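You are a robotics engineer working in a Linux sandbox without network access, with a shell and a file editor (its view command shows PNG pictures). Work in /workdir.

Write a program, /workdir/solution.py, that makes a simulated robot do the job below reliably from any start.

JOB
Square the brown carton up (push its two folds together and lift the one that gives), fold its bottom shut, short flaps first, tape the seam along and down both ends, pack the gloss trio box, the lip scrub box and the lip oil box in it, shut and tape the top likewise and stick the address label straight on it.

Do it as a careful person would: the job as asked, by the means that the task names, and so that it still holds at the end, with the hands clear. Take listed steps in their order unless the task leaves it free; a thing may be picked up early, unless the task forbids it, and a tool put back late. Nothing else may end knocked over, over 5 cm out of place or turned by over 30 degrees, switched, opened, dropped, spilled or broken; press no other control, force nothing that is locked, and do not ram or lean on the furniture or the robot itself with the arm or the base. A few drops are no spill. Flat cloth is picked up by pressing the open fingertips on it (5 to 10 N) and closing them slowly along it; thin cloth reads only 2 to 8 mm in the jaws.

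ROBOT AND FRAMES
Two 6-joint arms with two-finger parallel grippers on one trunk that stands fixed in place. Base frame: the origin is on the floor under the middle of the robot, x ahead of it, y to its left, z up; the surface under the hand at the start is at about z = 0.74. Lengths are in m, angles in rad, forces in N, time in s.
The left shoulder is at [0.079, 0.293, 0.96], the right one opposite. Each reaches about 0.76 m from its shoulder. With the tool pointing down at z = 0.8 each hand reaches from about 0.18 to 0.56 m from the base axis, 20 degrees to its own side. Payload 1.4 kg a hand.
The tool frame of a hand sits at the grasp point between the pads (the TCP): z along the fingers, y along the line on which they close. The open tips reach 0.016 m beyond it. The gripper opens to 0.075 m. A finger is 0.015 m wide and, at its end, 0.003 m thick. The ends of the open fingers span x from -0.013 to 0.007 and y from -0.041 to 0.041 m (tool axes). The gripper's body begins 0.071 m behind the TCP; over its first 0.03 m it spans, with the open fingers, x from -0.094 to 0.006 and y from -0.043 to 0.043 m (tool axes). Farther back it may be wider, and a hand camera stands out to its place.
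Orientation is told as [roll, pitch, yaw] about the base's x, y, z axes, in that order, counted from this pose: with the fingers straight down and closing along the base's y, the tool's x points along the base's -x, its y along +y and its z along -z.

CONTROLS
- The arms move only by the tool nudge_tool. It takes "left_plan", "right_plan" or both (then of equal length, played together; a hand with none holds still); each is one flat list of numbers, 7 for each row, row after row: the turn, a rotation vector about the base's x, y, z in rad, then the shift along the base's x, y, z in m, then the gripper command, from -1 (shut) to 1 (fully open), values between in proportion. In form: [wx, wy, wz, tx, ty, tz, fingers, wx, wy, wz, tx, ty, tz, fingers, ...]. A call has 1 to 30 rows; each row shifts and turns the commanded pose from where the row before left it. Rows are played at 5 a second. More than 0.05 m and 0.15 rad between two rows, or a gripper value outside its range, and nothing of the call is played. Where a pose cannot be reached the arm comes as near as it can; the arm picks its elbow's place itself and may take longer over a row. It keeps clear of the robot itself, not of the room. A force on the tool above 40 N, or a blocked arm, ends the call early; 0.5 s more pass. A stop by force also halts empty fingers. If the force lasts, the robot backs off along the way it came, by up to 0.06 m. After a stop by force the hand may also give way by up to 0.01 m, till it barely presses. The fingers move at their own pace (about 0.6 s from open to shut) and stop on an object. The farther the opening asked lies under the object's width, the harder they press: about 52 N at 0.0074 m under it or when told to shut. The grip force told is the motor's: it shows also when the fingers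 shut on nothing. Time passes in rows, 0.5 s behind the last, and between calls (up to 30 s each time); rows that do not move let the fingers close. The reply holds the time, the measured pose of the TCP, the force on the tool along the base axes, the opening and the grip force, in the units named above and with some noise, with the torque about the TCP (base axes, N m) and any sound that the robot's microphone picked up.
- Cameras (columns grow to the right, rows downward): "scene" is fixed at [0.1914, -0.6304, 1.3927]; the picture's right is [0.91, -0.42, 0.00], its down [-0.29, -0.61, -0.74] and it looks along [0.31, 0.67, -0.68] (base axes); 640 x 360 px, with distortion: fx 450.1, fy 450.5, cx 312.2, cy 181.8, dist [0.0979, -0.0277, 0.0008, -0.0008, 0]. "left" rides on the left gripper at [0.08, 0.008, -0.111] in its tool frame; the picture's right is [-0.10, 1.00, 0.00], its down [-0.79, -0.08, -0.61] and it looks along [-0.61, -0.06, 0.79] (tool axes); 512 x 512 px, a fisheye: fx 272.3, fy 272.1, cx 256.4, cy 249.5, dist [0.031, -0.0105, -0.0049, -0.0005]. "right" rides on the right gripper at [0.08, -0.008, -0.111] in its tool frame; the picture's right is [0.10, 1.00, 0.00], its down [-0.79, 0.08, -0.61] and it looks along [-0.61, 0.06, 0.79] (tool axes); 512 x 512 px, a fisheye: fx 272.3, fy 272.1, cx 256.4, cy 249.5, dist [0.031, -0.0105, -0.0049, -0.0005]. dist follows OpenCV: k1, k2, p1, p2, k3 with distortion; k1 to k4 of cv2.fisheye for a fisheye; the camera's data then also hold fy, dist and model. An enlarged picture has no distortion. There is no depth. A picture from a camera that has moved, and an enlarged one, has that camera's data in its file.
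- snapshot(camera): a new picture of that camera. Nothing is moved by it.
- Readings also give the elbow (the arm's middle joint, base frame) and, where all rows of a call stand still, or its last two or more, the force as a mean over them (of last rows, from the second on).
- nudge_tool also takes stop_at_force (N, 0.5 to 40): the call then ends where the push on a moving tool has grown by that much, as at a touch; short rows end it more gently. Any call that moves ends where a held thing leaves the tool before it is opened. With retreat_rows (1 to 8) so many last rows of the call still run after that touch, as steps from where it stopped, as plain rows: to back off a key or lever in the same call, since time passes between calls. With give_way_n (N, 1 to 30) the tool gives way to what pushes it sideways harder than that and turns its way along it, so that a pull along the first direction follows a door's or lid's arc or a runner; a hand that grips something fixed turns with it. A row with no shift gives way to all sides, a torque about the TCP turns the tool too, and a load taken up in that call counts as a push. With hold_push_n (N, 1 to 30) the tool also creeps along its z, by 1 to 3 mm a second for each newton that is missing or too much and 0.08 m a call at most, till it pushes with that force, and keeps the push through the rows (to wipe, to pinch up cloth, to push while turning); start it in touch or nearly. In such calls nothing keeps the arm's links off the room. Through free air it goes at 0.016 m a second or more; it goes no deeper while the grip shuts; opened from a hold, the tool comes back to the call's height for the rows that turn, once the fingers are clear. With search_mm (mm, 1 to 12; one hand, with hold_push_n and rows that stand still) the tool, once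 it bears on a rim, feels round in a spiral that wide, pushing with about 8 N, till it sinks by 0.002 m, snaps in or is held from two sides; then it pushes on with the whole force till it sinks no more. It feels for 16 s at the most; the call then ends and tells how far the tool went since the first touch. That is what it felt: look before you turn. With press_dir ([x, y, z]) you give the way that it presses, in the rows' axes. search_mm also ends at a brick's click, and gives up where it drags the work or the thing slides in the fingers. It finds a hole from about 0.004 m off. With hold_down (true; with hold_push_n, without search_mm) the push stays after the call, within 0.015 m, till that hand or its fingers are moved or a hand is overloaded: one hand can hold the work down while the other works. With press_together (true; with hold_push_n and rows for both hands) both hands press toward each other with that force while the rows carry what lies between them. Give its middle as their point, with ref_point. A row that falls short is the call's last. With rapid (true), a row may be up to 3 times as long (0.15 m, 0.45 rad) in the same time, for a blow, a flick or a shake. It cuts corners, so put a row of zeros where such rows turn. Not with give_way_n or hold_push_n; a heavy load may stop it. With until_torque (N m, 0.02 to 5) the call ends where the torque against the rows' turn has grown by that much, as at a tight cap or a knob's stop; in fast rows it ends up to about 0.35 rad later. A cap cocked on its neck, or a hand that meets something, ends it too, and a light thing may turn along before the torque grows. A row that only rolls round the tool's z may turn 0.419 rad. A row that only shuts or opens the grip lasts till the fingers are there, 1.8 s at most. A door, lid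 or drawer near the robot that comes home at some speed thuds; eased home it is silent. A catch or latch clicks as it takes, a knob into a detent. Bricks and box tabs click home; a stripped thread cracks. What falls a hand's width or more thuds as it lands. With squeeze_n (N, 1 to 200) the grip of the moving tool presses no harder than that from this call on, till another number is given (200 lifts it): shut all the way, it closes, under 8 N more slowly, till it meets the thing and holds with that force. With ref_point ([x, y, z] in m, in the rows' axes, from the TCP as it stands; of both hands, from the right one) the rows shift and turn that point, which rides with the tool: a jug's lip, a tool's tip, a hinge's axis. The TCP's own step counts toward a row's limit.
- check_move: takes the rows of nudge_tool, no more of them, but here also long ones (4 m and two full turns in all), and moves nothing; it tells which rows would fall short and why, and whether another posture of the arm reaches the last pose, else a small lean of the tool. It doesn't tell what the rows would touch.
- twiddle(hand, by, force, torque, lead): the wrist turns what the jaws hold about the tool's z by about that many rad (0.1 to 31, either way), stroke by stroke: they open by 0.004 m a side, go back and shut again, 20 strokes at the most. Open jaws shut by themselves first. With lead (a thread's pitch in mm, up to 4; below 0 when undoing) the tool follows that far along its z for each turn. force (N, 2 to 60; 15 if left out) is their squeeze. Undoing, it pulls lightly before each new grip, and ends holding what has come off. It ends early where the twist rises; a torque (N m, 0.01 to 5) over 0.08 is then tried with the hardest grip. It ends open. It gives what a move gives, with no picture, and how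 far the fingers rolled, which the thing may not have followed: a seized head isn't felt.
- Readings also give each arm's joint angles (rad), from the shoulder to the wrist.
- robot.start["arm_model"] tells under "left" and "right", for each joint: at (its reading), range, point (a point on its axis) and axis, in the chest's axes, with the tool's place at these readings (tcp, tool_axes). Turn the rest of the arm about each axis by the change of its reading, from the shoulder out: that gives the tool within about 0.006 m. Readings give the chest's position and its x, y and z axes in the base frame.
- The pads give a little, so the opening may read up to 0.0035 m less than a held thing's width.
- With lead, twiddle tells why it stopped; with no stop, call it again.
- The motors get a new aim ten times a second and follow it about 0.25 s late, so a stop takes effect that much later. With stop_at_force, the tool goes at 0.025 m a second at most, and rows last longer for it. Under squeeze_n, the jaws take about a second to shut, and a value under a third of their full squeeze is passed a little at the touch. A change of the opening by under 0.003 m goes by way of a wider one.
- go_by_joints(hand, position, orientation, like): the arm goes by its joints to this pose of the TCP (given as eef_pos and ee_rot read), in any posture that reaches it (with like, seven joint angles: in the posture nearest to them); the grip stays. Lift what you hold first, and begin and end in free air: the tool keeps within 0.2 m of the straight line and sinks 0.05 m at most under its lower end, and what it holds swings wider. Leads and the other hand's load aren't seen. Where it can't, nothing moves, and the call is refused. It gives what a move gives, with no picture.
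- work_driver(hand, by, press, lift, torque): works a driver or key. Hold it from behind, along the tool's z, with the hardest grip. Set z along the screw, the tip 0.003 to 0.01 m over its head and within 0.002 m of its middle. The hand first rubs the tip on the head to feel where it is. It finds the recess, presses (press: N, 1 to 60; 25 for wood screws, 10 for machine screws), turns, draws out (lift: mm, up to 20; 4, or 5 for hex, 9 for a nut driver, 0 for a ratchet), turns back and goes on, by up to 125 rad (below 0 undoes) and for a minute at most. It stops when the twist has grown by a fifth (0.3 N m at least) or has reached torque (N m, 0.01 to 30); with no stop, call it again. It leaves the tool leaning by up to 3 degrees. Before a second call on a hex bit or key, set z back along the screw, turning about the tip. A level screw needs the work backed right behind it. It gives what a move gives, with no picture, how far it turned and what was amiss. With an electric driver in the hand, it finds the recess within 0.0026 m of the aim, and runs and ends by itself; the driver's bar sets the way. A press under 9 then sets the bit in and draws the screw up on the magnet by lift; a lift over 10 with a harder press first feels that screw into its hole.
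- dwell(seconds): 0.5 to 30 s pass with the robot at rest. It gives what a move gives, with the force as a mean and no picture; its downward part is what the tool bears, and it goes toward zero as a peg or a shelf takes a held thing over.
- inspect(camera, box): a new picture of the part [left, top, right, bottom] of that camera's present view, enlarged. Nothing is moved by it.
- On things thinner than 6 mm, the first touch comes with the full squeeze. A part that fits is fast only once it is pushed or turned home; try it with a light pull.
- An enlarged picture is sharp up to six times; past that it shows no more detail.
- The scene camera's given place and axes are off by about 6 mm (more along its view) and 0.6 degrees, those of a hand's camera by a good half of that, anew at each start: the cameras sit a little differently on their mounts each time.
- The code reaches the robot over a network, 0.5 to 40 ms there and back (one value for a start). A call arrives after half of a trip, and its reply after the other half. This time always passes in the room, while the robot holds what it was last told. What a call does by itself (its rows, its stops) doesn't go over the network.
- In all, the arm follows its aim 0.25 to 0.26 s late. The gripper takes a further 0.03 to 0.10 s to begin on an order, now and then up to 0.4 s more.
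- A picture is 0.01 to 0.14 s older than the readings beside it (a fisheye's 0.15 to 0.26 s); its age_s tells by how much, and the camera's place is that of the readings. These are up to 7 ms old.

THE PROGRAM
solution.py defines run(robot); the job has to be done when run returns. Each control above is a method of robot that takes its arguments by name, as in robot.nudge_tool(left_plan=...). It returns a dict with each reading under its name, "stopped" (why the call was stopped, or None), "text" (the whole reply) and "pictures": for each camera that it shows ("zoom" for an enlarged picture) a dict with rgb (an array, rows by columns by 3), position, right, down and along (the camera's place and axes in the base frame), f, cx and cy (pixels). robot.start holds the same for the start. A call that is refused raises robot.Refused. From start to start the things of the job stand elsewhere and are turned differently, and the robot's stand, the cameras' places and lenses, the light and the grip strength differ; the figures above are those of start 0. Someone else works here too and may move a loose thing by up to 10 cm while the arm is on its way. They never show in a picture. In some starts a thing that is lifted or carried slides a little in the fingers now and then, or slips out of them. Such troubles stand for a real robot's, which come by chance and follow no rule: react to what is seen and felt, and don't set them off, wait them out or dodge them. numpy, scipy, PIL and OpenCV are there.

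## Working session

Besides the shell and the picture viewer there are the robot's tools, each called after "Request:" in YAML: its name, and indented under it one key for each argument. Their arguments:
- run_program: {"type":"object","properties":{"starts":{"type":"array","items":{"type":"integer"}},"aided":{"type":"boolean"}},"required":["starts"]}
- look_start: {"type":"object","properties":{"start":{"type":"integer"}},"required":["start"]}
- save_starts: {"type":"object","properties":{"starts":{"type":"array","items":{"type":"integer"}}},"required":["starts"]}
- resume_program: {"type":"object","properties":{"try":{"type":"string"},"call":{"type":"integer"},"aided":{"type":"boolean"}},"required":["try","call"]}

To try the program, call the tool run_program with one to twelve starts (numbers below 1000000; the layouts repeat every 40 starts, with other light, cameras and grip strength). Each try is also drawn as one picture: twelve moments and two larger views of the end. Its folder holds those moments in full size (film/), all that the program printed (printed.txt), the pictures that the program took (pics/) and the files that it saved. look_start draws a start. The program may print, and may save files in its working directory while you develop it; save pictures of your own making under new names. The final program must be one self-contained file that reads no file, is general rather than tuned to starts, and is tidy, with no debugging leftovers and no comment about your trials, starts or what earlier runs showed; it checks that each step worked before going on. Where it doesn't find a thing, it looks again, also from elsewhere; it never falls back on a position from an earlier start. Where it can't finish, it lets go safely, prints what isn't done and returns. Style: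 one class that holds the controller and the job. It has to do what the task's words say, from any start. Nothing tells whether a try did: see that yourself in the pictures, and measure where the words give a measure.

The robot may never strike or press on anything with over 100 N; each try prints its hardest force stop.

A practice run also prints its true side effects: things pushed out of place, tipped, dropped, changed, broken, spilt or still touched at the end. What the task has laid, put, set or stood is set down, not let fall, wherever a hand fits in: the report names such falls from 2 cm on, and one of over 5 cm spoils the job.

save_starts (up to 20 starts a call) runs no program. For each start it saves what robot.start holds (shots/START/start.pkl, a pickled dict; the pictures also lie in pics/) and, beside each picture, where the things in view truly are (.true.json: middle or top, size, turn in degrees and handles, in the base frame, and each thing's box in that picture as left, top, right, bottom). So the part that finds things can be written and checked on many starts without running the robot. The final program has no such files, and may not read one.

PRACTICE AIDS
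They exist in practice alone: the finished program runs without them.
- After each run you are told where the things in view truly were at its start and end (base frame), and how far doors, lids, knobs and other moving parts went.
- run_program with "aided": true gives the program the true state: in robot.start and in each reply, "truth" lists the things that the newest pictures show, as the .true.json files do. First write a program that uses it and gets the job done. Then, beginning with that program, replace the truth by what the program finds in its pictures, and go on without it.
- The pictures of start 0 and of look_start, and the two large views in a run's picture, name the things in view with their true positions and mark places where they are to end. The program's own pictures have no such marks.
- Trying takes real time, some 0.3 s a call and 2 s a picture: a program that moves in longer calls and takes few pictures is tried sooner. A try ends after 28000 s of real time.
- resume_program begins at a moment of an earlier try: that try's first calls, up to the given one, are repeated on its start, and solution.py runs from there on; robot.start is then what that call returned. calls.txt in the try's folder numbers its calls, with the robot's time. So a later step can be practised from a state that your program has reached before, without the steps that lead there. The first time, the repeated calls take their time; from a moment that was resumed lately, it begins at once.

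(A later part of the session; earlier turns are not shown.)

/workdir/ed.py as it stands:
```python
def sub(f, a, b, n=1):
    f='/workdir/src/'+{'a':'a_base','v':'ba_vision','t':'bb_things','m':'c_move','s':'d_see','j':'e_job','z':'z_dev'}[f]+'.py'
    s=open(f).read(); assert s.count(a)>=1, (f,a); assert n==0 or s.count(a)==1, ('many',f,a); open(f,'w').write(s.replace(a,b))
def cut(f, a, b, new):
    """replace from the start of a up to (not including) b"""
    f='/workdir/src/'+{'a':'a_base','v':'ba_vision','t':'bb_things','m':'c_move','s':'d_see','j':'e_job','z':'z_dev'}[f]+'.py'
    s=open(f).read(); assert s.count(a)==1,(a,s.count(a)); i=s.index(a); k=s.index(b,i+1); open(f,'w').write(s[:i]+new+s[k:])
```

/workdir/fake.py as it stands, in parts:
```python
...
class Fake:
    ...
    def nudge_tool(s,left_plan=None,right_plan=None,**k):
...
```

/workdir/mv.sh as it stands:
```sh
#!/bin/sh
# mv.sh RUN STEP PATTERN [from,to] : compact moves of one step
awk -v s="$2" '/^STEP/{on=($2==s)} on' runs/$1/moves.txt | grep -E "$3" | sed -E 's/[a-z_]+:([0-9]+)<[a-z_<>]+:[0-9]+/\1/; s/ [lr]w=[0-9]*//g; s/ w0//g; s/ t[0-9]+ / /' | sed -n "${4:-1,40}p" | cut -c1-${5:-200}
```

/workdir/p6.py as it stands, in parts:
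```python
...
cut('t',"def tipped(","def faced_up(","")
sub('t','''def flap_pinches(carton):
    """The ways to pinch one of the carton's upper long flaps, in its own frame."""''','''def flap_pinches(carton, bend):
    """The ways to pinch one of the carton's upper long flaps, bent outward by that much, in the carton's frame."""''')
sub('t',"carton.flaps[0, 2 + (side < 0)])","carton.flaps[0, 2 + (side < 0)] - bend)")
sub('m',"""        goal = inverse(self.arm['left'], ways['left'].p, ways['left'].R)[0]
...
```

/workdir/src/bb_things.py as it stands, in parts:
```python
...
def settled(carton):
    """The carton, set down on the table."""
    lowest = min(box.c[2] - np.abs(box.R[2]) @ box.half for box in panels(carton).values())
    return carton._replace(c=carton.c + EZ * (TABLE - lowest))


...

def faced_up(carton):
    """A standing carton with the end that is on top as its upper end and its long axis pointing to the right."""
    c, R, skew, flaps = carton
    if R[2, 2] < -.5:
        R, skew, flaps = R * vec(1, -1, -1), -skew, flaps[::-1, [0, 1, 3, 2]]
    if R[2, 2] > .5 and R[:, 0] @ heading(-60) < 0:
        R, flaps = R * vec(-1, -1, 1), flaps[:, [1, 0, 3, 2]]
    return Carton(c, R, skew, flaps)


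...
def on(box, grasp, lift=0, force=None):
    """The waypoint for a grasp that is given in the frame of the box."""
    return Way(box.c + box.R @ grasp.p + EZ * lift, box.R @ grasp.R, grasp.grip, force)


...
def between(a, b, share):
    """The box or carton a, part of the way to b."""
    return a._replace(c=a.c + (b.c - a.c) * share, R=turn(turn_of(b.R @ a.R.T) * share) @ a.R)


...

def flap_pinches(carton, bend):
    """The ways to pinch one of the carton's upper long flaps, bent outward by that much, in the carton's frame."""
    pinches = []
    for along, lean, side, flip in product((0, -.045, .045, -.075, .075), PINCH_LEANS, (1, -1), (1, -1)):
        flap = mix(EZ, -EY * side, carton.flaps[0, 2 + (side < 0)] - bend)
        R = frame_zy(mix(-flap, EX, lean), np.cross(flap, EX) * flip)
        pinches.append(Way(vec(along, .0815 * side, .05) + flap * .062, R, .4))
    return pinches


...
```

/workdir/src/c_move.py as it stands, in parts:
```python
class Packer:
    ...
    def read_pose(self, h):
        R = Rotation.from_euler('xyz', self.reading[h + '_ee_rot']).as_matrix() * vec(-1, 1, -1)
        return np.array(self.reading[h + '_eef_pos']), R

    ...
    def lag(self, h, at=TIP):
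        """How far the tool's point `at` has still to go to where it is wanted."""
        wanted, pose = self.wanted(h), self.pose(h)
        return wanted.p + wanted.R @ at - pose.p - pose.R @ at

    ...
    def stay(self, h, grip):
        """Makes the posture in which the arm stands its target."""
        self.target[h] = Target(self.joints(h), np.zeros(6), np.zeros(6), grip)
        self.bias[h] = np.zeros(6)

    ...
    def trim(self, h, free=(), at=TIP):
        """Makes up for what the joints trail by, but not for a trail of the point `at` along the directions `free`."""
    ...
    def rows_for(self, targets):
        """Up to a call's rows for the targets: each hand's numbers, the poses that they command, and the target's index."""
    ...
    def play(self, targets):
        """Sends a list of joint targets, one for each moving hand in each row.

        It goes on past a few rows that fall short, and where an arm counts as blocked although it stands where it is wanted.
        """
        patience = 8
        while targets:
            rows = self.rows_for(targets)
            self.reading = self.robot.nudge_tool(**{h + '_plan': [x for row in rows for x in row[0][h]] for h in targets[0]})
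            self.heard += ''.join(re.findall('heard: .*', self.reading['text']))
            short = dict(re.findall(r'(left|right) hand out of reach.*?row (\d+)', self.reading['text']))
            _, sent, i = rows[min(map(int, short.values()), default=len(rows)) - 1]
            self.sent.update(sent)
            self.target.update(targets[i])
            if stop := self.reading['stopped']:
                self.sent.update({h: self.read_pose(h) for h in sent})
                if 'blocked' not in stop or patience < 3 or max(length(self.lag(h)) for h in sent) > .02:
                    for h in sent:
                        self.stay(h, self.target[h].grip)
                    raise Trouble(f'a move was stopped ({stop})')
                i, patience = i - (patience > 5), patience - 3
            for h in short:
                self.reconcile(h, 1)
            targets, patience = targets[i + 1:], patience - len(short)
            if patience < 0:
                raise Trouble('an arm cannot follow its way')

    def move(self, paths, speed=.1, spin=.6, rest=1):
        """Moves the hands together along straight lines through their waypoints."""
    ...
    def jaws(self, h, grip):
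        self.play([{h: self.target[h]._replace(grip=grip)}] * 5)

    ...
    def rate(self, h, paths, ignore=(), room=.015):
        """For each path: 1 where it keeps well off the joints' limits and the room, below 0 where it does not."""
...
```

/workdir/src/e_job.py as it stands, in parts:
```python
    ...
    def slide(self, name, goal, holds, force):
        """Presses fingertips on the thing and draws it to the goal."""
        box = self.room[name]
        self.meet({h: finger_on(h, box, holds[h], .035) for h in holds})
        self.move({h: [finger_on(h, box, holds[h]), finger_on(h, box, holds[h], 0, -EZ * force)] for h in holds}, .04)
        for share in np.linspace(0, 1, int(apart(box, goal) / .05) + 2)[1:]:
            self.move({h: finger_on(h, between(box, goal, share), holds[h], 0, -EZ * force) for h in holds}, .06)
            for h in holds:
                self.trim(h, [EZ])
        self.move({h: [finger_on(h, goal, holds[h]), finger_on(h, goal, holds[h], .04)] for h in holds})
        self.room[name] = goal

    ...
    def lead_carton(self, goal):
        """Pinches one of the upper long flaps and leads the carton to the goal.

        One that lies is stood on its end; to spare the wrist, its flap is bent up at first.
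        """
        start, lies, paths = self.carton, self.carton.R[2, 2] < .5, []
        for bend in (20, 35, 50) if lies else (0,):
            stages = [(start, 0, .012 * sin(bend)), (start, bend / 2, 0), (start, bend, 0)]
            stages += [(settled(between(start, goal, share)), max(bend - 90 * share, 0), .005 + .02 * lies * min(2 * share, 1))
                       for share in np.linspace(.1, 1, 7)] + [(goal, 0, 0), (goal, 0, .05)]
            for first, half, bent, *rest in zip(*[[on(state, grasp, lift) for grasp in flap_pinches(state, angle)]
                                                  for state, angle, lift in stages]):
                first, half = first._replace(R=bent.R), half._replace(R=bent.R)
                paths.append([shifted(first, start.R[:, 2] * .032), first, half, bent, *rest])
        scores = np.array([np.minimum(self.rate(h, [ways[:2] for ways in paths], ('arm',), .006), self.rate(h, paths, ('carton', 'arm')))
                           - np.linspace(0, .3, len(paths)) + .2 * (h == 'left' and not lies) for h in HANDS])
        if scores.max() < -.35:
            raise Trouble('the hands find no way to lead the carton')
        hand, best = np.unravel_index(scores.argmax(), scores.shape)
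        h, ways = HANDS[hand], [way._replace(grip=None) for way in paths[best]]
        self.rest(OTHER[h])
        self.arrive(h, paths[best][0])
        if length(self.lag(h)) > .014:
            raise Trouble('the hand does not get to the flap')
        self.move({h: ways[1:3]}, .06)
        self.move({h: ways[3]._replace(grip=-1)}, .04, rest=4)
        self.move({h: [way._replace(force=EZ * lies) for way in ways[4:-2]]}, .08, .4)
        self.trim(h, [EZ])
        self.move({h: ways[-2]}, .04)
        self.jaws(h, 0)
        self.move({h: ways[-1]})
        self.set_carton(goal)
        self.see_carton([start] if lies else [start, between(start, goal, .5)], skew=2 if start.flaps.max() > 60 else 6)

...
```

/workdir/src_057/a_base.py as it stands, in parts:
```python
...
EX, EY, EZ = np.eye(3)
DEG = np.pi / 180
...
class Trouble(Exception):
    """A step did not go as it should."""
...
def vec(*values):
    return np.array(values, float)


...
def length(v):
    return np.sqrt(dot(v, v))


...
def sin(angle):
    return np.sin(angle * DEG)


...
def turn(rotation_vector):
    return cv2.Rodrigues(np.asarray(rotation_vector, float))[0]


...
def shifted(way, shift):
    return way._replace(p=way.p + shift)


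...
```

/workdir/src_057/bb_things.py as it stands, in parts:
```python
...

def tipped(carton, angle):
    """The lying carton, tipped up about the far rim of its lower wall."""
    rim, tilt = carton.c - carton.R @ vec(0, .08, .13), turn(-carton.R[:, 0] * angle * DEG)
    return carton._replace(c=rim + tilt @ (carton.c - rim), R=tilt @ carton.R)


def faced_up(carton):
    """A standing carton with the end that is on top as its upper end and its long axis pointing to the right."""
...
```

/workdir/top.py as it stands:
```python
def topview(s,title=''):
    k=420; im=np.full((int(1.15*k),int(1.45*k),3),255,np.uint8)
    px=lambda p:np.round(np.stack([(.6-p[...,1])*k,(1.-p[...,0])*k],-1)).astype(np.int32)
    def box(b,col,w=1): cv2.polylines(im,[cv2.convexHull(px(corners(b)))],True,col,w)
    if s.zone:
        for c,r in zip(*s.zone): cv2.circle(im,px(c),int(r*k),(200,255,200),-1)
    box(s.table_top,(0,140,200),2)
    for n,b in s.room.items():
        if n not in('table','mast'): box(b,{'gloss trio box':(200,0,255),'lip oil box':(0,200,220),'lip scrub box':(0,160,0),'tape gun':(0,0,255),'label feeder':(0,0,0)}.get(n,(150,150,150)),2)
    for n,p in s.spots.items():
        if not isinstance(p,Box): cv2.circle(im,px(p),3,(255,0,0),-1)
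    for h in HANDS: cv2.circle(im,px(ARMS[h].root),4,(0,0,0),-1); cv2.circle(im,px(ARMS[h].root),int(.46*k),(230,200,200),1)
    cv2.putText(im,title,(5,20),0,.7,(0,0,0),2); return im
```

```bash
cd /workdir && ./mv.sh 059_start255 4 "^[0-9]+ t[0-9]+ (squeeze|open_tube)" 1,36 200; echo; ./mv.sh 058_start260 2 "^[0-9]+ t[0-9]+ (squeeze|open_tube)" 1,18 200; cat sq2.py
```

```text
216 1547 l:291,43,750 lag7,-9,5 F0,3,6 off16/2 q-34,34,123,9,109,-40 r:311,-387,753 lag8,-3,-1 F-3,-2,11 off13/1 q-22,25,132,34,73,-116 bw=178
217 1550 r:311,-385,755 lag8,-5,1 F-1,-1,-3 off12/2 q-22,24,132,34,73,-116 bw=178
218 1552 r:314,-359,755 lag4,-4,0 F2,-4,-2 off10/2 q-17,23,134,31,71,-111 bw=178
219 1539 l:291,39,752 lag7,-5,-2 F-2,18,12 off70/16 q-34,34,123,9,109,-40 r:312,-356,754 lag6,-9,-1 F-1,-12,1 off65/17 q-17,24,133,33,70,-112 bw=178
220 1539 l:291,39,752 lag7,-5,-2 F-3,18,11 off76/17 q-34,34,123,9,109,-40 r:324,-348,816 lag-8,-4,-2 F1,-15,-1 off64/15 q-12,10,132,41,74,-106 bw=178
221 1539 l:291,37,753 lag7,-3,-3 F-3,25,10 off115/26 q-34,34,123,8,110,-40 r:323,-346,817 lag-7,-6,-4 F1,-21,1 off92/22 q-12,10,132,42,73,-105 bw=178
222 1539 l:291,36,753 lag7,-2,-3 F-4,29,8 off136/31 q-34,34,123,8,110,-40 r:323,-345,817 lag-7,-7,-4 F3,-24,2 off107/27 q-12,10,132,42,73,-105 bw=178
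223 1539 l:291,40,751 lag7,-6,-1 F-1,15,12 off44/10 q-34,34,123,9,109,-40 r:306,-357,753 lag12,-8,0 F-1,-8,5 off40/11 q-18,23,134,33,70,-111 bw=178
224 1539 l:291,43,750 lag7,-9,0 F0,4,11 off21/2 q-34,34,123,9,109,-40 r:308,-361,754 lag10,-4,0 F-5,1,8 off11/2 q-18,23,134,32,71,-112 bw=178
245 1547 l:282,54,750 lag7,-9,4 F0,3,10 off15/2 q-33,32,127,8,109,-39 r:305,-376,753 lag6,-3,-1 F-1,-1,9 off13/1 q-21,23,134,32,72,-115 bw=178
246 1550 r:307,-376,758 lag4,-3,-2 F1,-1,-3 off7/1 q-21,22,134,33,72,-115 bw=178
247 1552 r:306,-348,756 lag4,-4,-1 F3,-3,-3 off10/2 q-15,21,137,29,71,-109 bw=178
248 1539 l:281,50,752 lag7,-5,-2 F-2,19,14 off69/16 q-34,32,127,7,109,-39 r:307,-345,754 lag3,-9,-1 F-1,-10,1 off63/17 q-15,22,136,30,69,-110 bw=178
249 1539 l:281,50,752 lag7,-5,-2 F-3,18,11 off75/17 q-34,32,127,7,109,-39 r:317,-336,817 lag-9,-4,-3 F0,-15,0 off62/14 q-10,8,134,40,73,-104 bw=178
250 1539 l:282,48,753 lag7,-3,-3 F-3,27,11 off113/26 q-34,32,127,7,110,-40 r:317,-335,819 lag-8,-6,-5 F3,-20,1 off89/22 q-10,8,134,41,73,-103 bw=178
251 1539 l:282,47,753 lag7,-2,-3 F-3,31,11 off134/31 q-34,32,127,7,110,-40 r:317,-333,821 lag-9,-8,-7 F3,-24,2 off103/26 q-9,7,134,41,73,-103 bw=178
252 1539 l:282,51,751 lag7,-6,-1 F-2,15,12 off44/10 q-33,32,127,7,109,-39 r:296,-346,755 lag14,-7,-1 F-2,-8,6 off40/11 q-16,21,137,32,70,-110 bw=178
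253 1539 l:282,54,750 lag7,-9,0 F-1,5,12 off20/2 q-33,32,127,8,109,-39 r:299,-349,754 lag11,-5,0 F-3,0,5 off10/2 q-16,21,137,31,71,-110 bw=178
285 1547 l:298,41,750 lag6,-8,5 F1,2,8 off16/2 q-34,36,120,11,109,-37 r:308,-387,753 lag5,-4,-1 F-1,-1,9 off14/1 q-23,24,132,33,72,-116 bw=178
286 1550 r:309,-387,757 lag4,-4,-1 F1,-1,-3 off7/2 q-23,24,132,34,72,-116 bw=178
287 1552 r:311,-360,756 lag1,-3,-1 F2,-6,-2 off10/2 q-18,22,135,30,71,-110 bw=178
288 1539 l:297,38,752 lag6,-4,-1 F-3,18,12 off66/15 q-34,36,120,11,110,-38 r:311,-357,754 lag1,-8,-1 F-2,-11,2 off66/17 q-18,23,134,32,69,-111 bw=178
289 1539 l:297,37,752 lag6,-4,-2 F-2,19,10 off72/17 q-34,36,120,11,110,-38 r:322,-350,818 lag-11,-3,-4 F2,-16,0 off65/14 q-13,10,132,41,73,-105 bw=178
290 1539 l:297,36,753 lag6,-2,-3 F-1,24,10 off109/25 q-34,36,120,11,110,-38 r:321,-348,817 lag-10,-5,-3 F1,-21,1 off92/22 q-12,10,132,41,73,-105 bw=178
291 1539 l:297,35,753 lag6,-1,-3 F-3,28,9 off130/30 q-34,36,120,11,110,-38 r:320,-347,818 lag-9,-6,-4 F1,-24,1 off107/26 q-12,9,132,42,73,-105 bw=178
292 1539 l:297,39,751 lag6,-5,-1 F-1,13,13 off42/9 q-34,36,120,11,110,-38 r:299,-359,754 lag14,-7,-1 F-4,-6,6 off41/11 q-18,23,135,33,71,-111 bw=178
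293 1539 l:298,41,750 lag6,-8,0 F0,3,14 off22/2 q-33,36,120,11,109,-38 r:302,-363,754 lag10,-3,0 F-3,2,4 off10/2 q-19,23,135,32,71,-111 bw=178
314 1547 l:295,52,750 lag7,-9,4 F0,3,8 off16/2 q-32,35,122,12,110,-35 r:299,-380,753 lag8,-2,-1 F-2,-1,10 off13/1 q-22,22,136,32,73,-114 bw=178
315 1550 r:300,-380,757 lag6,-2,-1 F0,-2,-3 off10/1 q-22,22,135,32,72,-114 bw=178
316 1552 r:303,-350,756 lag4,-3,-1 F3,-5,-1 off10/2 q-16,20,138,29,71,-107 bw=178
317 1539 l:294,48,752 lag7,-5,-1 F0,18,14 off65/15 q-32,35,122,11,111,-36 r:303,-348,755 lag3,-9,-1 F-2,-10,3 off61/16 q-16,21,137,30,69,-109 bw=178
318 1539 l:294,48,752 lag7,-5,-2 F-2,18,11 off71/16 q-32,35,122,11,111,-36 r:315,-339,818 lag-9,-4,-4 F1,-16,-1 off61/15 q-10,7,135,40,74,-102 bw=178
319 1539 l:294,46,753 lag7,-3,-3 F-1,25,9 off107/25 q-33,35,122,11,111,-36 r:314,-338,819 lag-9,-5,-5 F1,-21,1 off87/22 q-10,7,135,40,73,-101 bw=178
320 1539 l:294,43,753 lag7,0,-3 F0,27,5 off126/29 q-33,35,122,10,111,-37 r:313,-329,823 lag-8,-15,-9 F-1,-22,5 off94/24 q-10,6,134,42,72,-101 bw=153
321 1539 l:294,49,751 lag7,-4,-2 F0,11,8 off35/10 q-30,35,125,5,116,-35 r:315,-297,872 lag-10,-10,-5 F1,-8,2 off27/6 q2,-2,130,50,78,-89 bw=132
322 1539 l:295,51,750 lag7,-5,-1 F0,8,6 off18/6 q-28,36,127,1,120,-34 r:315,-219,913 lag-11,-14,-3 F-2,-5,4 off15/3 q25,0,119,58,87,-66 bw=100

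192 1552 l:386,28,750 lag8,-5,4 F1,1,7 off21/2 q-29,47,97,25,111,-32 r:395,-401,754 lag6,-2,-2 F0,0,10 off21/1 q-19,39,107,43,71,-111 bw=178
193 1555 r:396,-400,757 lag5,-2,-1 F2,0,-3 off11/2 q-19,38,107,44,71,-111 bw=178
194 1557 r:397,-370,755 lag4,-5,0 F4,-4,-2 off12/2 q-15,37,110,41,70,-107 bw=178
195 1544 l:386,24,752 lag7,-1,-1 F-2,16,10 off67/14 q-29,47,97,24,112,-33 r:398,-366,755 lag3,-11,-1 F-3,-11,2 off66/16 q-14,38,109,42,69,-107 bw=178
196 1544 l:386,24,752 lag7,-1,-2 F-2,16,7 off73/16 q-29,47,97,24,112,-33 r:405,-358,817 lag-6,-6,-3 F1,-15,-1 off67/13 q-11,27,108,48,72,-103 bw=178
197 1544 l:387,22,753 lag6,1,-2 F-4,24,7 off111/24 q-29,47,97,24,112,-33 r:405,-355,818 lag-5,-9,-4 F0,-21,0 off98/21 q-11,27,108,48,72,-102 bw=178
198 1544 l:387,21,753 lag6,2,-3 F-3,29,6 off132/29 q-29,47,97,24,112,-33 r:405,-354,819 lag-5,-10,-5 F2,-25,2 off115/25 q-11,27,108,49,72,-102 bw=178
199 1544 l:386,25,751 lag7,-3,-1 F-2,12,11 off44/9 q-29,48,97,25,112,-33 r:391,-368,755 lag10,-9,-1 F-3,-6,4 off42/10 q-15,37,110,42,69,-107 bw=178
200 1544 l:386,28,750 lag8,-5,0 F-1,4,9 off27/2 q-29,48,97,25,111,-33 r:393,-373,754 lag7,-4,0 F-3,2,4 off12/1 q-15,37,110,41,69,-107 bw=178
221 1552 l:382,37,750 lag8,-7,5 F0,3,7 off21/2 q-28,46,99,25,110,-32 r:393,-393,754 lag7,-2,-2 F-2,-1,9 off20/1 q-18,38,109,42,71,-110 bw=178
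222 1555 r:394,-393,756 lag7,-2,0 F1,-1,-2 off13/2 q-18,37,108,43,71,-110 bw=178
223 1557 r:397,-361,756 lag3,-6,-1 F4,-4,-2 off11/2 q-13,36,111,39,70,-106 bw=178
224 1544 l:383,33,751 lag8,-3,-1 F-3,18,10 off66/14 q-29,46,99,24,111,-32 r:398,-357,755 lag2,-13,-1 F-2,-10,2 off64/16 q-13,37,110,40,68,-106 bw=178
225 1544 l:383,33,752 lag8,-3,-2 F-3,18,8 off72/16 q-29,46,99,24,111,-32 r:407,-348,817 lag-8,-8,-3 F0,-15,-1 off66/13 q-10,27,109,47,71,-102 bw=178
226 1544 l:384,30,753 lag6,0,-3 F2,22,6 off108/24 q-29,46,99,24,111,-33 r:405,-338,823 lag-6,-19,-9 F1,-18,3 off87/19 q-9,26,109,49,70,-102 bw=153
227 1544 l:386,33,752 lag4,-1,-3 F4,6,-2 off51/12 q-27,46,101,19,116,-31 r:405,-307,872 lag-7,-13,-4 F1,-7,1 off30/6 q-1,20,106,55,76,-92 bw=132
228 1544 l:388,33,751 lag2,-1,-3 F3,3,0 off24/7 q-25,46,104,13,121,-31 r:403,-231,912 lag-7,-15,-2 F-3,-4,3 off19/3 q17,19,97,62,86,-76 bw=100
229 1544 l:388,33,749 lag2,1,-2 F1,3,3 off11/3 q-23,47,108,6,128,-31 r:401,-181,914 lag-6,-15,1 F-4,-4,2 off15/3 q24,23,91,64,87,-68 bw=81
import sys,re,glob,numpy as np
v=lambda s: np.array(list(map(float,s.split(','))))
for run in sys.argv[1:]:
  for d in sorted(glob.glob(f'runs/{run}_start*')):
    out=[];prev=None
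    for l in open(d+'/moves.txt'):
        if 'squeeze:' not in l.split()[2]: continue
        n=int(l.split()[0]); hs=re.findall(r'([lr]):(\S+) lag(\S+) F(\S+)',l); bw=re.search(r'bw=(\d+)',l)
        if prev is None or n>prev+2: out.append('\n'+d[5:8]+'_'+d[-3:])
        prev=n; pl,pr=v(hs[0][1]),v(hs[1][1]); way=(pr-pl)/np.linalg.norm(pr-pl)
        out.append(f" {(v(hs[0][2])-v(hs[1][2]))@way:4.0f}[{180-int(bw[1]) if bw else 0:2d}]")
    print(''.join(out),end='')
print()
```

```bash
cd /workdir && python3 - <<'E'
from ed import *
sub('t','''def faced_up(carton):''','''def tipped(carton, angle):
    """The lying carton, tipped up about the far rim of its lower wall."""
    rim, tilt = carton.c - carton.R @ vec(0, .08, .13), turn(-carton.R[:, 0] * angle * DEG)
    return carton._replace(c=rim + tilt @ (carton.c - rim), R=tilt @ carton.R)


def faced_up(carton):''')
sub('t','''def flap_pinches(carton, bend):
    """The ways to pinch one of the carton's upper long flaps, bent outward by that much, in the carton's frame."""''','''def flap_pinches(carton):
    """The ways to pinch one of the carton's upper long flaps, in its own frame."""''')
sub('t','''carton.flaps[0, 2 + (side < 0)] - bend)''','''carton.flaps[0, 2 + (side < 0)])''')
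cut('j','''        One that lies is stood on its end; to spare''','''        scores = np.array([np.minimum(self.rate(h, [ways[:2]''','''        One that lies is first tipped up on the lower finger, till the flap is in line with the jaws, and then stood on its end.
        """
        start, lies, paths = self.carton, self.carton.R[2, 2] < .5, []
        for tilt in (20, 35, 50) if lies else (0,):
            tilts = [tipped(start, tilt * share) for share in (0, .5, 1)]
            stages = [settled(between(tilts[-1], goal, share)) for share in np.linspace(0, 1, 6)]
            for grasp in flap_pinches(start):
                first, *up = [on(state, grasp, .016 * sin(tilt))._replace(R=tilts[-1].R @ grasp.R) for state in tilts]
                paths.append([shifted(first, start.R[:, 2] * .032), first, *up,
                              *[on(state, grasp, .005 + .012 * lies, EZ * lies) for state in stages],
                              on(goal, grasp), on(goal, grasp, .05)])
''')
cut('j','''        self.move({h: ways[1:3]}, .06)
        self.move({h: ways[3]._replace(grip=-1)}''','''        self.trim(h, [EZ])
        self.move({h: ways[-2]}, .04)''','''        self.move({h: ways[1:4]}, .06)
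        self.jaws(h, -1)
        self.move({h: ways[4:-2]}, .08, .4)
''')
cut('m','''        It goes on past a few rows that fall short''','''            for h in short:
                self.reconcile''','''        It goes on past a few rows that fall short, where an arm counts as blocked although it stands where it is wanted,
        and where the fingers only lose touch with a flap.
        """
        patience = 8
        while targets:
            rows = self.rows_for(targets)
            self.reading = self.robot.nudge_tool(**{h + '_plan': [x for row in rows for x in row[0][h]] for h in targets[0]})
            self.heard += ''.join(re.findall('heard: .*', self.reading['text']))
            stop = self.reading['stopped'] or ''
            short = dict(re.findall(r'(left|right) hand out of reach.*?row (\\d+)', self.reading['text']))
            lost_touch = re.findall(r'row (\\d+).*left the tool', stop) * all(load is None for load in self.held.values())
            _, sent, i = rows[min(*map(int, [*short.values(), *lost_touch]), len(rows), 30) - 1]
            self.sent.update(sent)
            self.target.update(targets[i])
            if stop:
                self.sent.update({h: self.read_pose(h) for h in sent})
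                stands = 'blocked' in stop and max(length(self.lag(h)) for h in sent) < .02
                if patience < 3 or not (stands or lost_touch):
                    for h in sent:
                        self.stay(h, self.target[h].grip)
                    raise Trouble(f'a move was stopped ({stop})')
                i, patience = i - (patience > 5), patience - 3
''')
E
grep -h "left the tool" runs/058_start241/log.txt | head -3; cat src/d_see.py | sed -n 1,140p
```

```text
stopped 160 place_carton:1626<stand_up:1632<logged:2311 stopped in row 4 (left hand): the held thing left the tool; the comman
STOP lead_carton:1610<place_carton:1626 331.0 stopped in row 4 (left hand): the held thing left the tool; the commanded pose is now the measured one
TROUBLE T a move was stopped (stopped in row 4 (left hand): the held thing left the tool; the commanded pose is now the measured one) ['stand_up:1632', 'place_carton:1626', 'lead_carton:1610', 'move:847', 'play:2285', 'play:816']


    # ------------------------------------------------------------ looking

    def view_of(self, h):
        picture, (p, R) = self.reading['pictures'][h], self.read_pose(h)
        axes = np.c_[picture['right'], picture['down'], picture['along']]
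        self.mount[h] = Camera((picture['position'] - p) @ R, R.T @ axes,
                               [picture[k] for k in ('f', 'fy', 'cx', 'cy')] + list(picture['dist']))
        view = View(h, inverse(ARMS[h], p, R)[0], self.mount[h], np.log(picture['rgb'].astype(np.float32) + 8))
        camera, blind = self.camera(view), blind_spots(view.mount, opening(self.width(h)), view.image.shape[:2])
        centres, radii = self.balls(OTHER[h])
        sizes = 1.2 * camera.lens[0] * (radii + .012) / length(centres - camera.p)
        for pixel, size in zip(project(camera, centres), sizes):
            cv2.circle(blind, pixel.astype(int), int(size), 1, -1)
        view.image[blind > 0] = np.nan
        return view

    def snap(self, h):
        self.wait(.5)
        self.reading = {**self.reading, **self.robot.snapshot(camera=h)}
        return self.view_of(h)

    def camera(self, view):
        return camera_of(view, self.error[view.hand])

    def perch(self, h, azimuth, pitch, z=1.01):
        """A waypoint high over the near part of the table; the azimuth counts outward."""
        out = heading(azimuth if h == 'left' else -azimuth)
        return Way(at_height(ARMS[h].root + out * .26, z), frame_zx(mix(-EZ, out, pitch), -out), 1)

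    def rest(self, h):
        self.go(h, self.perch(h, -5 if h == 'left' else 25, 15))

    def glance(self, h, azimuth, pitch):
        self.go(h, self.perch(h, azimuth, pitch))
        return self.snap(h)

    def view_ways(self, h, centre, leans, distances, ease=.7):
        """Waypoints within easy reach from which the camera looks at the centre."""
        draws = self.rng.uniform((0, 0, leans[0], distances[0]), (360, 360, leans[1], distances[1]), (2500, 4))
        ways = [gaze_at(centre, mix(-EZ, heading(a), lean), distance, heading(b)) for a, b, lean, distance in draws]
        score = self.rate(h, [[way] for way in ways], room=.045)
        ways = [way for way, x in zip(ways, score) if x > min(ease, score.max() - .1)]
        if score.max() < .3:
            raise Trouble(f'the {h} camera cannot be brought near enough')
        return ways, np.array([inverse(self.arm[h], way.p, way.R)[0] for way in ways])

    def look(self, h, points, leans=(0, 60), ignore=(), side=EZ, ease=.7):
        """A picture, rather from that side, in which as many of the points as may be are in clear sight."""
        centre = points.mean(0)
        ways, q = self.view_ways(h, centre, leans, length(points - centre).max() + vec(.13, .33), ease)
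        blind = cv2.dilate(blind_spots(self.mount[h], 1, (512, 512)), np.ones((25, 25)))
        cameras = [carried(self.mount[h], way.p, way.R) for way in ways]
        pixels = np.array([project(camera, points) for camera in cameras])
        columns, rows = np.moveaxis(np.clip(pixels, 10, 501).astype(int), -1, 0)
        lost = (blind[rows, columns] > 0) | (np.abs(pixels - 256) > 246).any(-1)
        solids = [box for name, box in self.room.items() if not name.startswith(('table', *ignore))]
        lost |= np.array([hidden(camera.p, points, solids) for camera in cameras])
        rays = np.array([camera.p - centre for camera in cameras])
        cost = lost.mean(1) + .12 * np.abs(q - self.target[h].q).max(1) + .7 * length(rays) - .3 * unit(rays) @ side
        self.go(h, ways[cost.argmin()])
        return self.snap(h)

    def tints_at(self, view, points, solids=()):
        camera = self.camera(view)
        found = tints(colours(cv2.blur(view.image, (3, 3)), project(camera, points))) - self.wood[view.hand]
        found[hidden(camera.p, points, solids)] = np.nan
        return found

    def chart(self, views, colour, points):
        """How like the colour each point is, from -.5 to .5; 0 where it is not seen."""
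        total, weights = 0, .03 if colour == 'wood' else 1e-4
        for view in views:
            like = likeness(self.tints_at(view, points, [self.room['trunk']]), colour) - .5
            weight = np.isfinite(like) * unit(self.camera(view).p - points)[..., 2] ** 4
            total, weights = total + np.nan_to_num(like) * weight, weights + weight
        return (total / weights).astype(np.float32)

    def seek(self, name, views, guess, within, turns=None):
        """Where the thing's colours are best seen round the guess, and how well."""
        thing = THINGS[name]
        cell = .0035 + .015 * min(thing.half[:2])
        points = square_grid(int((within + thing.half.max()) / cell), cell) + guess.c
        allowed = length(points - guess.c) < within
        charts = [self.chart(views, mark.colour, points + EZ * mark.middle[2]) for mark in thing.marks]
        if name == 'table':
            charts = [np.maximum(charts[0], -.1)]
        else:
            allowed &= self.on_table(points, 0)
        yaws = yaw_of(guess.R[:, 0]) + vec(*(thing.turns if turns is None else turns))
        score, index, yaw = best_match(charts, cell, thing.marks, yaws, allowed)
        return Box(points.reshape(-1, 3)[index], yawed(yaw), thing.half), score

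    def fit(self, views, names, model, spreads, reach, wobble=WOBBLE):
        images = [(view.image, cut_out(view.image, self.wood[view.hand], names) if names else view.image) for view in views]
        return fit_edges(images, [self.camera(view) for view in views], model, spreads, reach, self.rng, wobble)

    def fit_thing(self, name, box, views, spread, reach, wobble=WOBBLE):
        """The thing's box, shifted and turned so that its edges lie on those in the pictures, and the fit."""
        def box_at(x):
            return Box(box.c + vec(x[0], x[1], 0), yawed(x[2]) @ box.R, box.half)

        def model(x, eye):
            edges, solids = THINGS[name].shape((eye - box.c) @ box.R)
            c, R, _ = box_at(x)
            return placed(edges, c, R), [moved(solid, c, R) for solid in solids]

        fit = self.fit(views, THINGS[name].colours, model, vec(1, 1, .7 / box.half[0] / DEG) * spread, reach, wobble)
        return box_at(fit.x), fit

    def gauge(self, h, centre, count):
        """Pictures of the centre from postures that differ as much as they can."""
        ways, q = self.view_ways(h, centre, (0, 52), (.25, .4))
        J = np.array([np.c_[jacobian(self.arm[h], x), np.eye(6)[:, :2] * .5] for x in q]) * vec(10, 10, 10, 3, 3, 3)[:, None]
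        known, chosen, views = np.eye(8), [], []
        for _ in range(count):
            gains = known + np.swapaxes(J, 1, 2) @ J
            chosen.append(np.argmax(np.linalg.slogdet(gains)[1] - 9 * np.isin(range(len(q)), chosen)))
            known = gains[chosen[-1]]
        for i in sorted(chosen, key=lambda i: q[i, 5]):
            self.go(h, ways[i])
            views.append(self.snap(h))
        self.rest(h)
        return views

    def calibrate(self, views, anew):
        """Finds the errors of the arms and their cameras from pictures of the flat carton."""
        start, sights = self.room['flat carton'], []
        if anew:
            guess = start._replace(R=self.table_top.R @ yawed(-90))
            boxes = [self.seek('flat carton', [view], guess, .13)[0] for view in views]
            start = min(boxes, key=lambda box: np.median([apart(box, other) for other in boxes]))
        for view in views:
            box = self.seek('flat carton', [view], start, .1, range(-16, 17, 4))[0] if anew else start
            fit = self.fit_thing('flat carton', box, [view], 1e-6, 40 if anew else 20, WOBBLE * (12 if anew else 2.5))[1]
            if np.nanmean(fit.support) > .2 and np.isfinite(fit.support).mean() > .45:
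                doubt = np.linalg.inv(fit.information[3:, 3:] + np.eye(6) * 1e3) + np.diag(WOBBLE * .7) ** 2
                camera = carried(fit.cameras[0], -box.c @ box.R, box.R.T)
                sights.append((view, camera, np.linalg.cholesky(np.linalg.inv(doubt))))
```

```bash
cd /workdir && cat t24.py | head -40; cat dr.sh; sed -n 140,347p src/d_see.py
```

```text
import sys; A=sys.argv[1:]; sys.argv=sys.argv[:1]
exec(open('dry.py').read()); exec(open('top.py').read()); ims=[]
for n in map(int,A):
    s=Dry(Fake(pickle.load(open(f'shots/{n}/start.pkl','rb')))); s.n=n; s.w=0; s.told=set(); s.survey(); s.park=lambda n:0; s.make_room(); ims.append(topview(s,str(n)))
mont(ims,'v/m.png',3)
#!/bin/sh
# two dry runs in parallel: dr.sh "1 3" "6 9"
export OMP_NUM_THREADS=1; cd /workdir
timeout 560 python3 dry.py $1 > v/d1.txt 2>&1 &
timeout 560 python3 dry.py $2 > v/d2.txt 2>&1; wait; cat v/d1.txt v/d2.txt | cut -c1-190
                sights.append((view, camera, np.linalg.cholesky(np.linalg.inv(doubt))))
        if not sights:
            raise Trouble('the flat carton is not seen')

        def unpack(x):
            box = Box(start.c + vec(x[0], x[1], 0) * .1, yawed(x[2] * 20) @ start.R, start.half)
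            return box, dict(zip(HANDS, x[3:].reshape(2, -1) * ERROR_SPREADS))

        def misses(x):
            (box, error), rows = unpack(x), []
            for view, camera, weights in sights:
                seen, due = carried(camera, box.c, box.R), camera_of(view, error[view.hand])
                rows.append(np.r_[(due.p - seen.p) @ seen.R, turn_of(seen.R.T @ due.R)] @ weights)
            return np.array(rows)

        x = np.zeros(3 + 2 * len(ERROR_SPREADS))
        J = np.stack([(misses(step) - misses(x)) * 100 for step in np.eye(len(x)) * .01], -1)
        for _ in range(15):
            miss = misses(x)
            trust = 1 / (1 + (length(miss) / max(5, 1.5 * np.median(length(miss)))) ** 2)
            weighted = (J * trust[:, None, None]).reshape(-1, len(x))
            x -= np.linalg.solve(weighted.T @ weighted + np.eye(len(x)), weighted.T @ (miss * trust[:, None]).ravel() + x)
        if min(sum(sight[0].hand == h and off < 9 for sight, off in zip(sights, length(miss))) for h in HANDS) < 5:
            raise Trouble('the flat carton is not seen well enough to gauge the arms')
        self.room['flat carton'], self.error = unpack(x)
        for h in HANDS:
            self.arm[h] = arm_of(h, self.error[h])
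            self.stay(h, 1)
        return length(miss)

    def on_table(self, points, margin):
        table = self.table_top
        return (np.abs((points - table.c) @ table.R)[..., :2] < table.half[:2] - margin).all(-1)

    def chart_room(self, views):
        """Finds the table, with the walls and the clutter beside it, and the leaflet."""
        self.table_top = c, R, half = self.seek('table', views, block((.55, -.15, TABLE), (0, 0, 0)), .3)[0]
        self.room['side wall'] = moved(block((.3, half[1] + .2, 0), (1, .2, 1)), c, R)
        self.room['rear wall'] = moved(block((half[0] + .2, 0, 0), (.2, 1, 1)), c, R)
        self.room['clutter'] = moved(block((0, -half[1] - .3, 0), (.4, .24, .12)), c, R)
        c, R, _ = self.seek('leaflet', views, Box(c + R[:, 0] * .14, R @ yawed(-90), half), .16)[0]
        self.room['leaflet'] = moved(block((0, .02, .16), (.23, .025, .17)), c, R @ turn(-34 * DEG * EX))

    def gauge_wood(self, views):
        """The tint of the table's wood in each camera: it is brighter than most of what lies before the robot."""
        for h in HANDS:
            found = np.vstack([self.tints_at(view, square_grid(30, .01) * (.7, 1.2, 0) + (.45, -.12, TABLE)).reshape(-1, 3)
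                               for view in views if view.hand == h])
            found = found[np.isfinite(found[:, 0])]
            low, high = np.percentile(found[:, 0], (55, 90))
            self.wood[h] = self.wood[h] + np.median(found[(found[:, 0] > low) & (found[:, 0] < high)], 0)

    def overview(self, glances):
        self.rest('right')
        views = []
        for h in HANDS:
            views += [self.glance(h, *aim) for aim in glances[h]]
            self.rest(h)
        return views

    def find(self, name, views):
        """Seeks a thing all over the table, in further pictures if need be."""
        R = self.room[name].R if name in self.room else self.table_top.R @ yawed(-90)
        guess = Box(self.table_top.c + EZ * THINGS[name].half[2], R, THINGS[name].half)
        for glances in (None, FURTHER_GLANCES):
            views += self.overview(glances) if glances else []
            box, score = self.seek(name, views, guess, .7)
            if score > (.2 if name in ('label feeder', 'flat carton') else .3):
                self.room[name] = box
                return
        raise Trouble(f'the {name} is not found')

    def recognize(self, name, views):
        """Takes the thing's place from pictures that show it from near by; tells whether it was where it was thought."""
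        before = self.room[name]
        box, score = self.seek(name, views, before, .13)
        box, fit = self.fit_thing(name, box, views, *((.004, 14) if name in BOXES else (.008, 24)))
        if score < .24 or np.nanmean(fit.support) < .15:
            return None
        self.room[name] = box
        return apart(before, box)

    def locate(self, name, *hands):
        """Looks at a thing from near by, again if it has been moved, and all over the table if it is gone."""
        for _ in range(4):
            moved_by = self.recognize(name, [self.look(h, corners(self.room[name]), ignore=[name]) for h in hands])
            if moved_by is None:
                self.find(name, self.overview(GLANCES))
            elif moved_by < .045:
                return self.room[name]
        raise Trouble(f'the {name} is not seen clearly')

    def see_gun_in_hand(self):
        """Corrects the grasp by what the gun has slid and turned in the jaws."""
        view, (name, _, grasp, _, _), (p, R) = self.snap('right'), self.held['right'], self.pose('right')[:2]

        def grasp_at(x):
            return grasp._replace(p=grasp.p + vec(x[0], 0, x[1]), R=turn(EY * x[2] * DEG) @ grasp.R)

        def model(x, eye):
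            axes = R @ grasp_at(x).R.T
            return placed(GUN_EDGES, p - axes @ grasp_at(x).p, axes), []

        fit = self.fit([view], [], model, vec(.005, .004, 1.5), 40, WOBBLE / 3)
        self.hold('right', name, self.held['right'].origin, grasp_at(fit.x))

    def set_carton(self, carton):
        self.carton = carton
        self.room.pop('flat carton', None)
        self.room.update(panels(carton))

    def fit_carton(self, guess, views, skew, flaps):
        """How well a carton near the guess fits the pictures, that carton and the cameras; skew and flaps are spreads."""
        def carton_at(x):
            return settled(Carton(guess.c + vec(x[0], x[1], 0), yawed(x[2]) @ guess.R, guess.skew + x[3],
                                  guess.flaps + vec(x[4:], OPEN)))

        def model(x, eye):
            boxes = panels(carton_at(x)).values()
            return edges_of(boxes, .016), boxes

        fit = self.fit(views, [], model, np.r_[.02, .02, 8, skew, np.ones(4) * flaps], 80)
        points = model(fit.x, None)[0].points
        cells = np.vstack([np.rint(project(camera, points) / 20) + 1000 * i for i, camera in enumerate(fit.cameras)])
        support = np.full(len(cells), np.nan)
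        np.fmax.at(support, np.unique(cells, axis=0, return_inverse=True)[1].ravel(), fit.support)
        return np.nanmean(support), carton_at(fit.x), fit.cameras

    @staticmethod
    def scan_flaps(carton, views, cameras):
        """The carton with each upper flap at the angle at which its rim and its sides lie best on edges in the pictures."""
        def with_flap(i, angle):
            flaps = carton.flaps.copy()
            flaps[0, i] = angle
            return carton._replace(flaps=flaps)

        def evidence(i, angle):
            solids, total = panels(with_flap(i, angle)), float(abs(angle - carton.flaps[0, i]) < 8)
            c, R, half = solids[f"carton upper {'short' if i < 2 else 'long'} flap {i}"]
            face, side, up = (R * half).T
            edges = joined([part for p in (c + face, c - face) for part in (
                edge(p + up - side, p + up + side, gap=half[1] / 6),
                *[edge(p + end - up * .4, p + end + up, gap=.014) for end in (side, -side)])])
            for view, camera in zip(views, cameras):
                profiles, seen = edge_profiles(view.image, *trace(camera, edges), edges.kinds, 2)
                found = np.where(seen & ~hidden(camera.p, edges.points, solids.values()), profiles.max(1) - .65, np.nan)
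                total += np.nansum(np.fmax(*found.reshape(2, -1)) * np.repeat((1, 1.5), (12, 8)))
            return total

        for i in (3, 2, 1, 0):
            if i > 1 or carton.flaps[0, 2:].min() < 70:
                carton = with_flap(i, max(range(-24, 104, 2), key=partial(evidence, i)))
        return carton

    def see_carton(self, others=(), skew=2, flaps=3):
        """Takes the carton's place and angles from new pictures; it may also be in one of the other states."""
        for tries in range(4):
            states = [self.carton, *others]
            points = np.vstack([corners(box) for box in panels(self.carton).values()])
            views = [self.look(h, points, (25, 65), ['carton']) for h in HANDS]
            fits = [self.fit_carton(state, views, skew, flaps) for state in states]
            if max(fit[0] for fit in fits) < .45:
                for c, R, *angles in states * (24 * (1 + min(tries, 1)) // len(states)):
                    x, y, yaw = self.rng.normal(size=3) * (.06, .06, 12 + 20 * tries)
                    fits.append(self.fit_carton(Carton(c + vec(x, y, 0), yawed(yaw) @ R, *angles), views, skew + 3 * tries, flaps))
            support, carton, cameras = max(fits, key=lambda fit: fit[0])
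            if support > .3 and carton.R[2, 2] > .5 and carton.flaps[0, 2:].min() < 80:
                scanned = self.scan_flaps(carton, views, cameras)
                if np.abs(scanned.flaps - carton.flaps).max() > 10:
                    support, carton, _ = self.fit_carton(scanned, views, 2, 3)
            if support > .36 and self.on_table(carton.c, .03):
                self.set_carton(faced_up(carton))
            if support > .38 and length(carton.c - states[0].c) < .05 and length(turn_of(carton.R @ states[0].R.T)) < .5:
                return views
        raise Trouble('the carton is not seen clearly')

    def bare_seam(self):
        """For places 5 mm apart, along the seam and down both ends: whether they look like the card beside them."""
        (c, R, _, _), contrast = self.carton, np.nan
        along, across = np.meshgrid(np.linspace(-.145, .145, 59), (-.045, -.011, .011, .045))
        points = c + np.stack([np.clip(along, -.114, .114), across, TOP - np.maximum(np.abs(along) - .114, 0)], -1) @ R.T
        normals = np.where(np.abs(along[..., None]) > .114, np.sign(along[..., None]) * R[:, 0], EZ)
        for h, k in zip(HANDS, (-1, 1)):
            view = self.look(h, points[:, along[0] * k > .02].reshape(-1, 3), (25, 80), (), R[:, 0] * k * 4 + EZ * 2, .5)
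            tint = self.tints_at(view, points, [Box(c, R, vec(.113, .083, .053))])
            tint[dot(unit(self.camera(view).p - points), normals) < .3] = np.nan
            contrast = np.fmax(contrast, length((tint[1:3] - tint[::3]) * (.3, 1, 1)).min(0))
        return contrast < .08

    def is_taped(self):
        return np.convolve(self.bare_seam(), np.ones(3)).max() < 3

    def see_packed(self, name):
        """How far a box lies beside its place in the carton, as far as that matters; None if its colour is not seen there."""
        c, R, _, _ = self.carton
        points = c + square_grid(20, .005) * (1, .7, 0) @ R.T
        view = self.look('left', points[::8, ::8].reshape(-1, 3), (0, 25))
        like = likeness(self.tints_at(view, points, panels(self.carton).values()), THINGS[name].colours[0])
        if np.nansum(like) < 25:
            return None
        if name != 'lip scrub box':
            return np.zeros(3)
        place = stowed(self.carton, name)
        top, score = self.seek('lip scrub top', [view], place._replace(c=place.c + EZ * place.half[2]), .03, range(-15, 16, 5))
        top, fit = self.fit_thing('lip scrub top', top, [view], .004, 14, WOBBLE / 20)
        _, carton, (camera,) = self.fit_carton(self.carton, [view], 1, 3)
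        middle = camera.p + camera.R @ ((top.c - fit.cameras[0].p) @ fit.cameras[0].R)
        return (middle - stowed(carton, name).c) * (1, 1, 0) * (score > .2)
```

```bash
cd /workdir && timeout 500 python3 t24.py 3 6 9 13 15 12 2>&1 | tail -5
```

```text
  File "/workdir/t24.py", line 4, in <module>
    s=Dry(Fake(pickle.load(open(f'shots/{n}/start.pkl','rb')))); s.n=n; s.w=0; s.told=set(); s.survey(); s.park=lambda n:0; s.make_room(); ims.append(topview(s,str(n)))
                                                                                             ~~~~~~~~^^
  File "<string>", line 6, in survey
KeyError: 12
```

View /workdir/v/m.png

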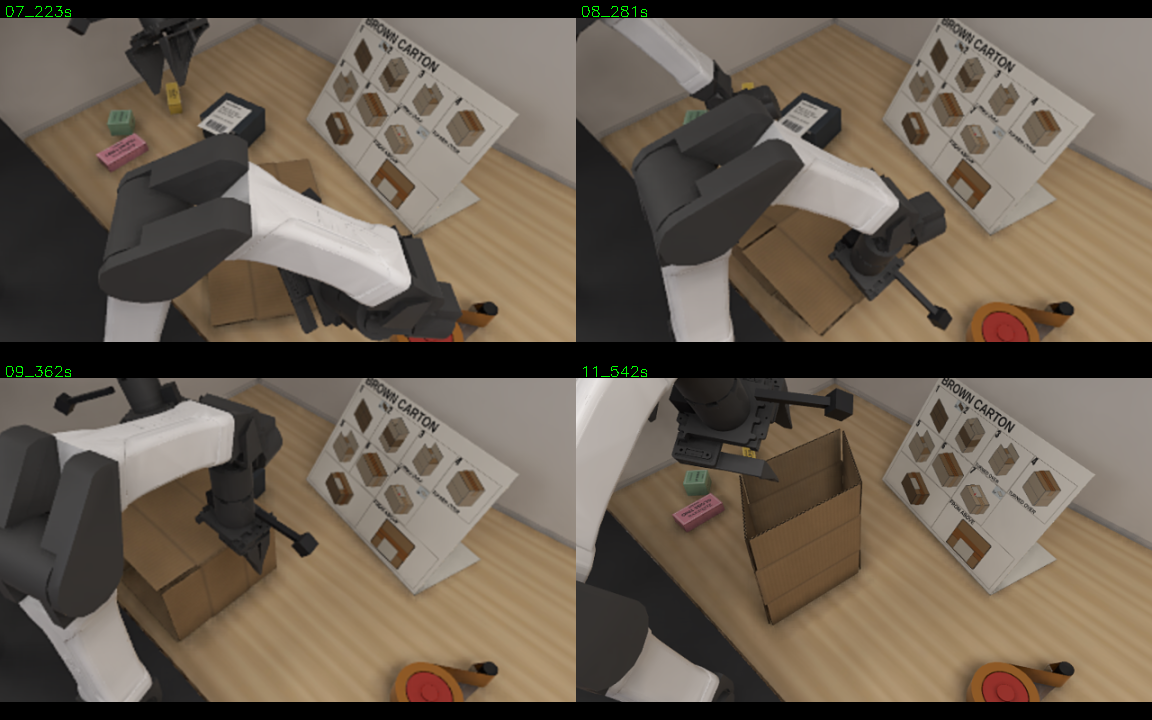

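```bash
cd /workdir && timeout 500 python3 t24.py 3 6 9 13 15 1 2>&1 | tail -5
```

```text
(no output)
```

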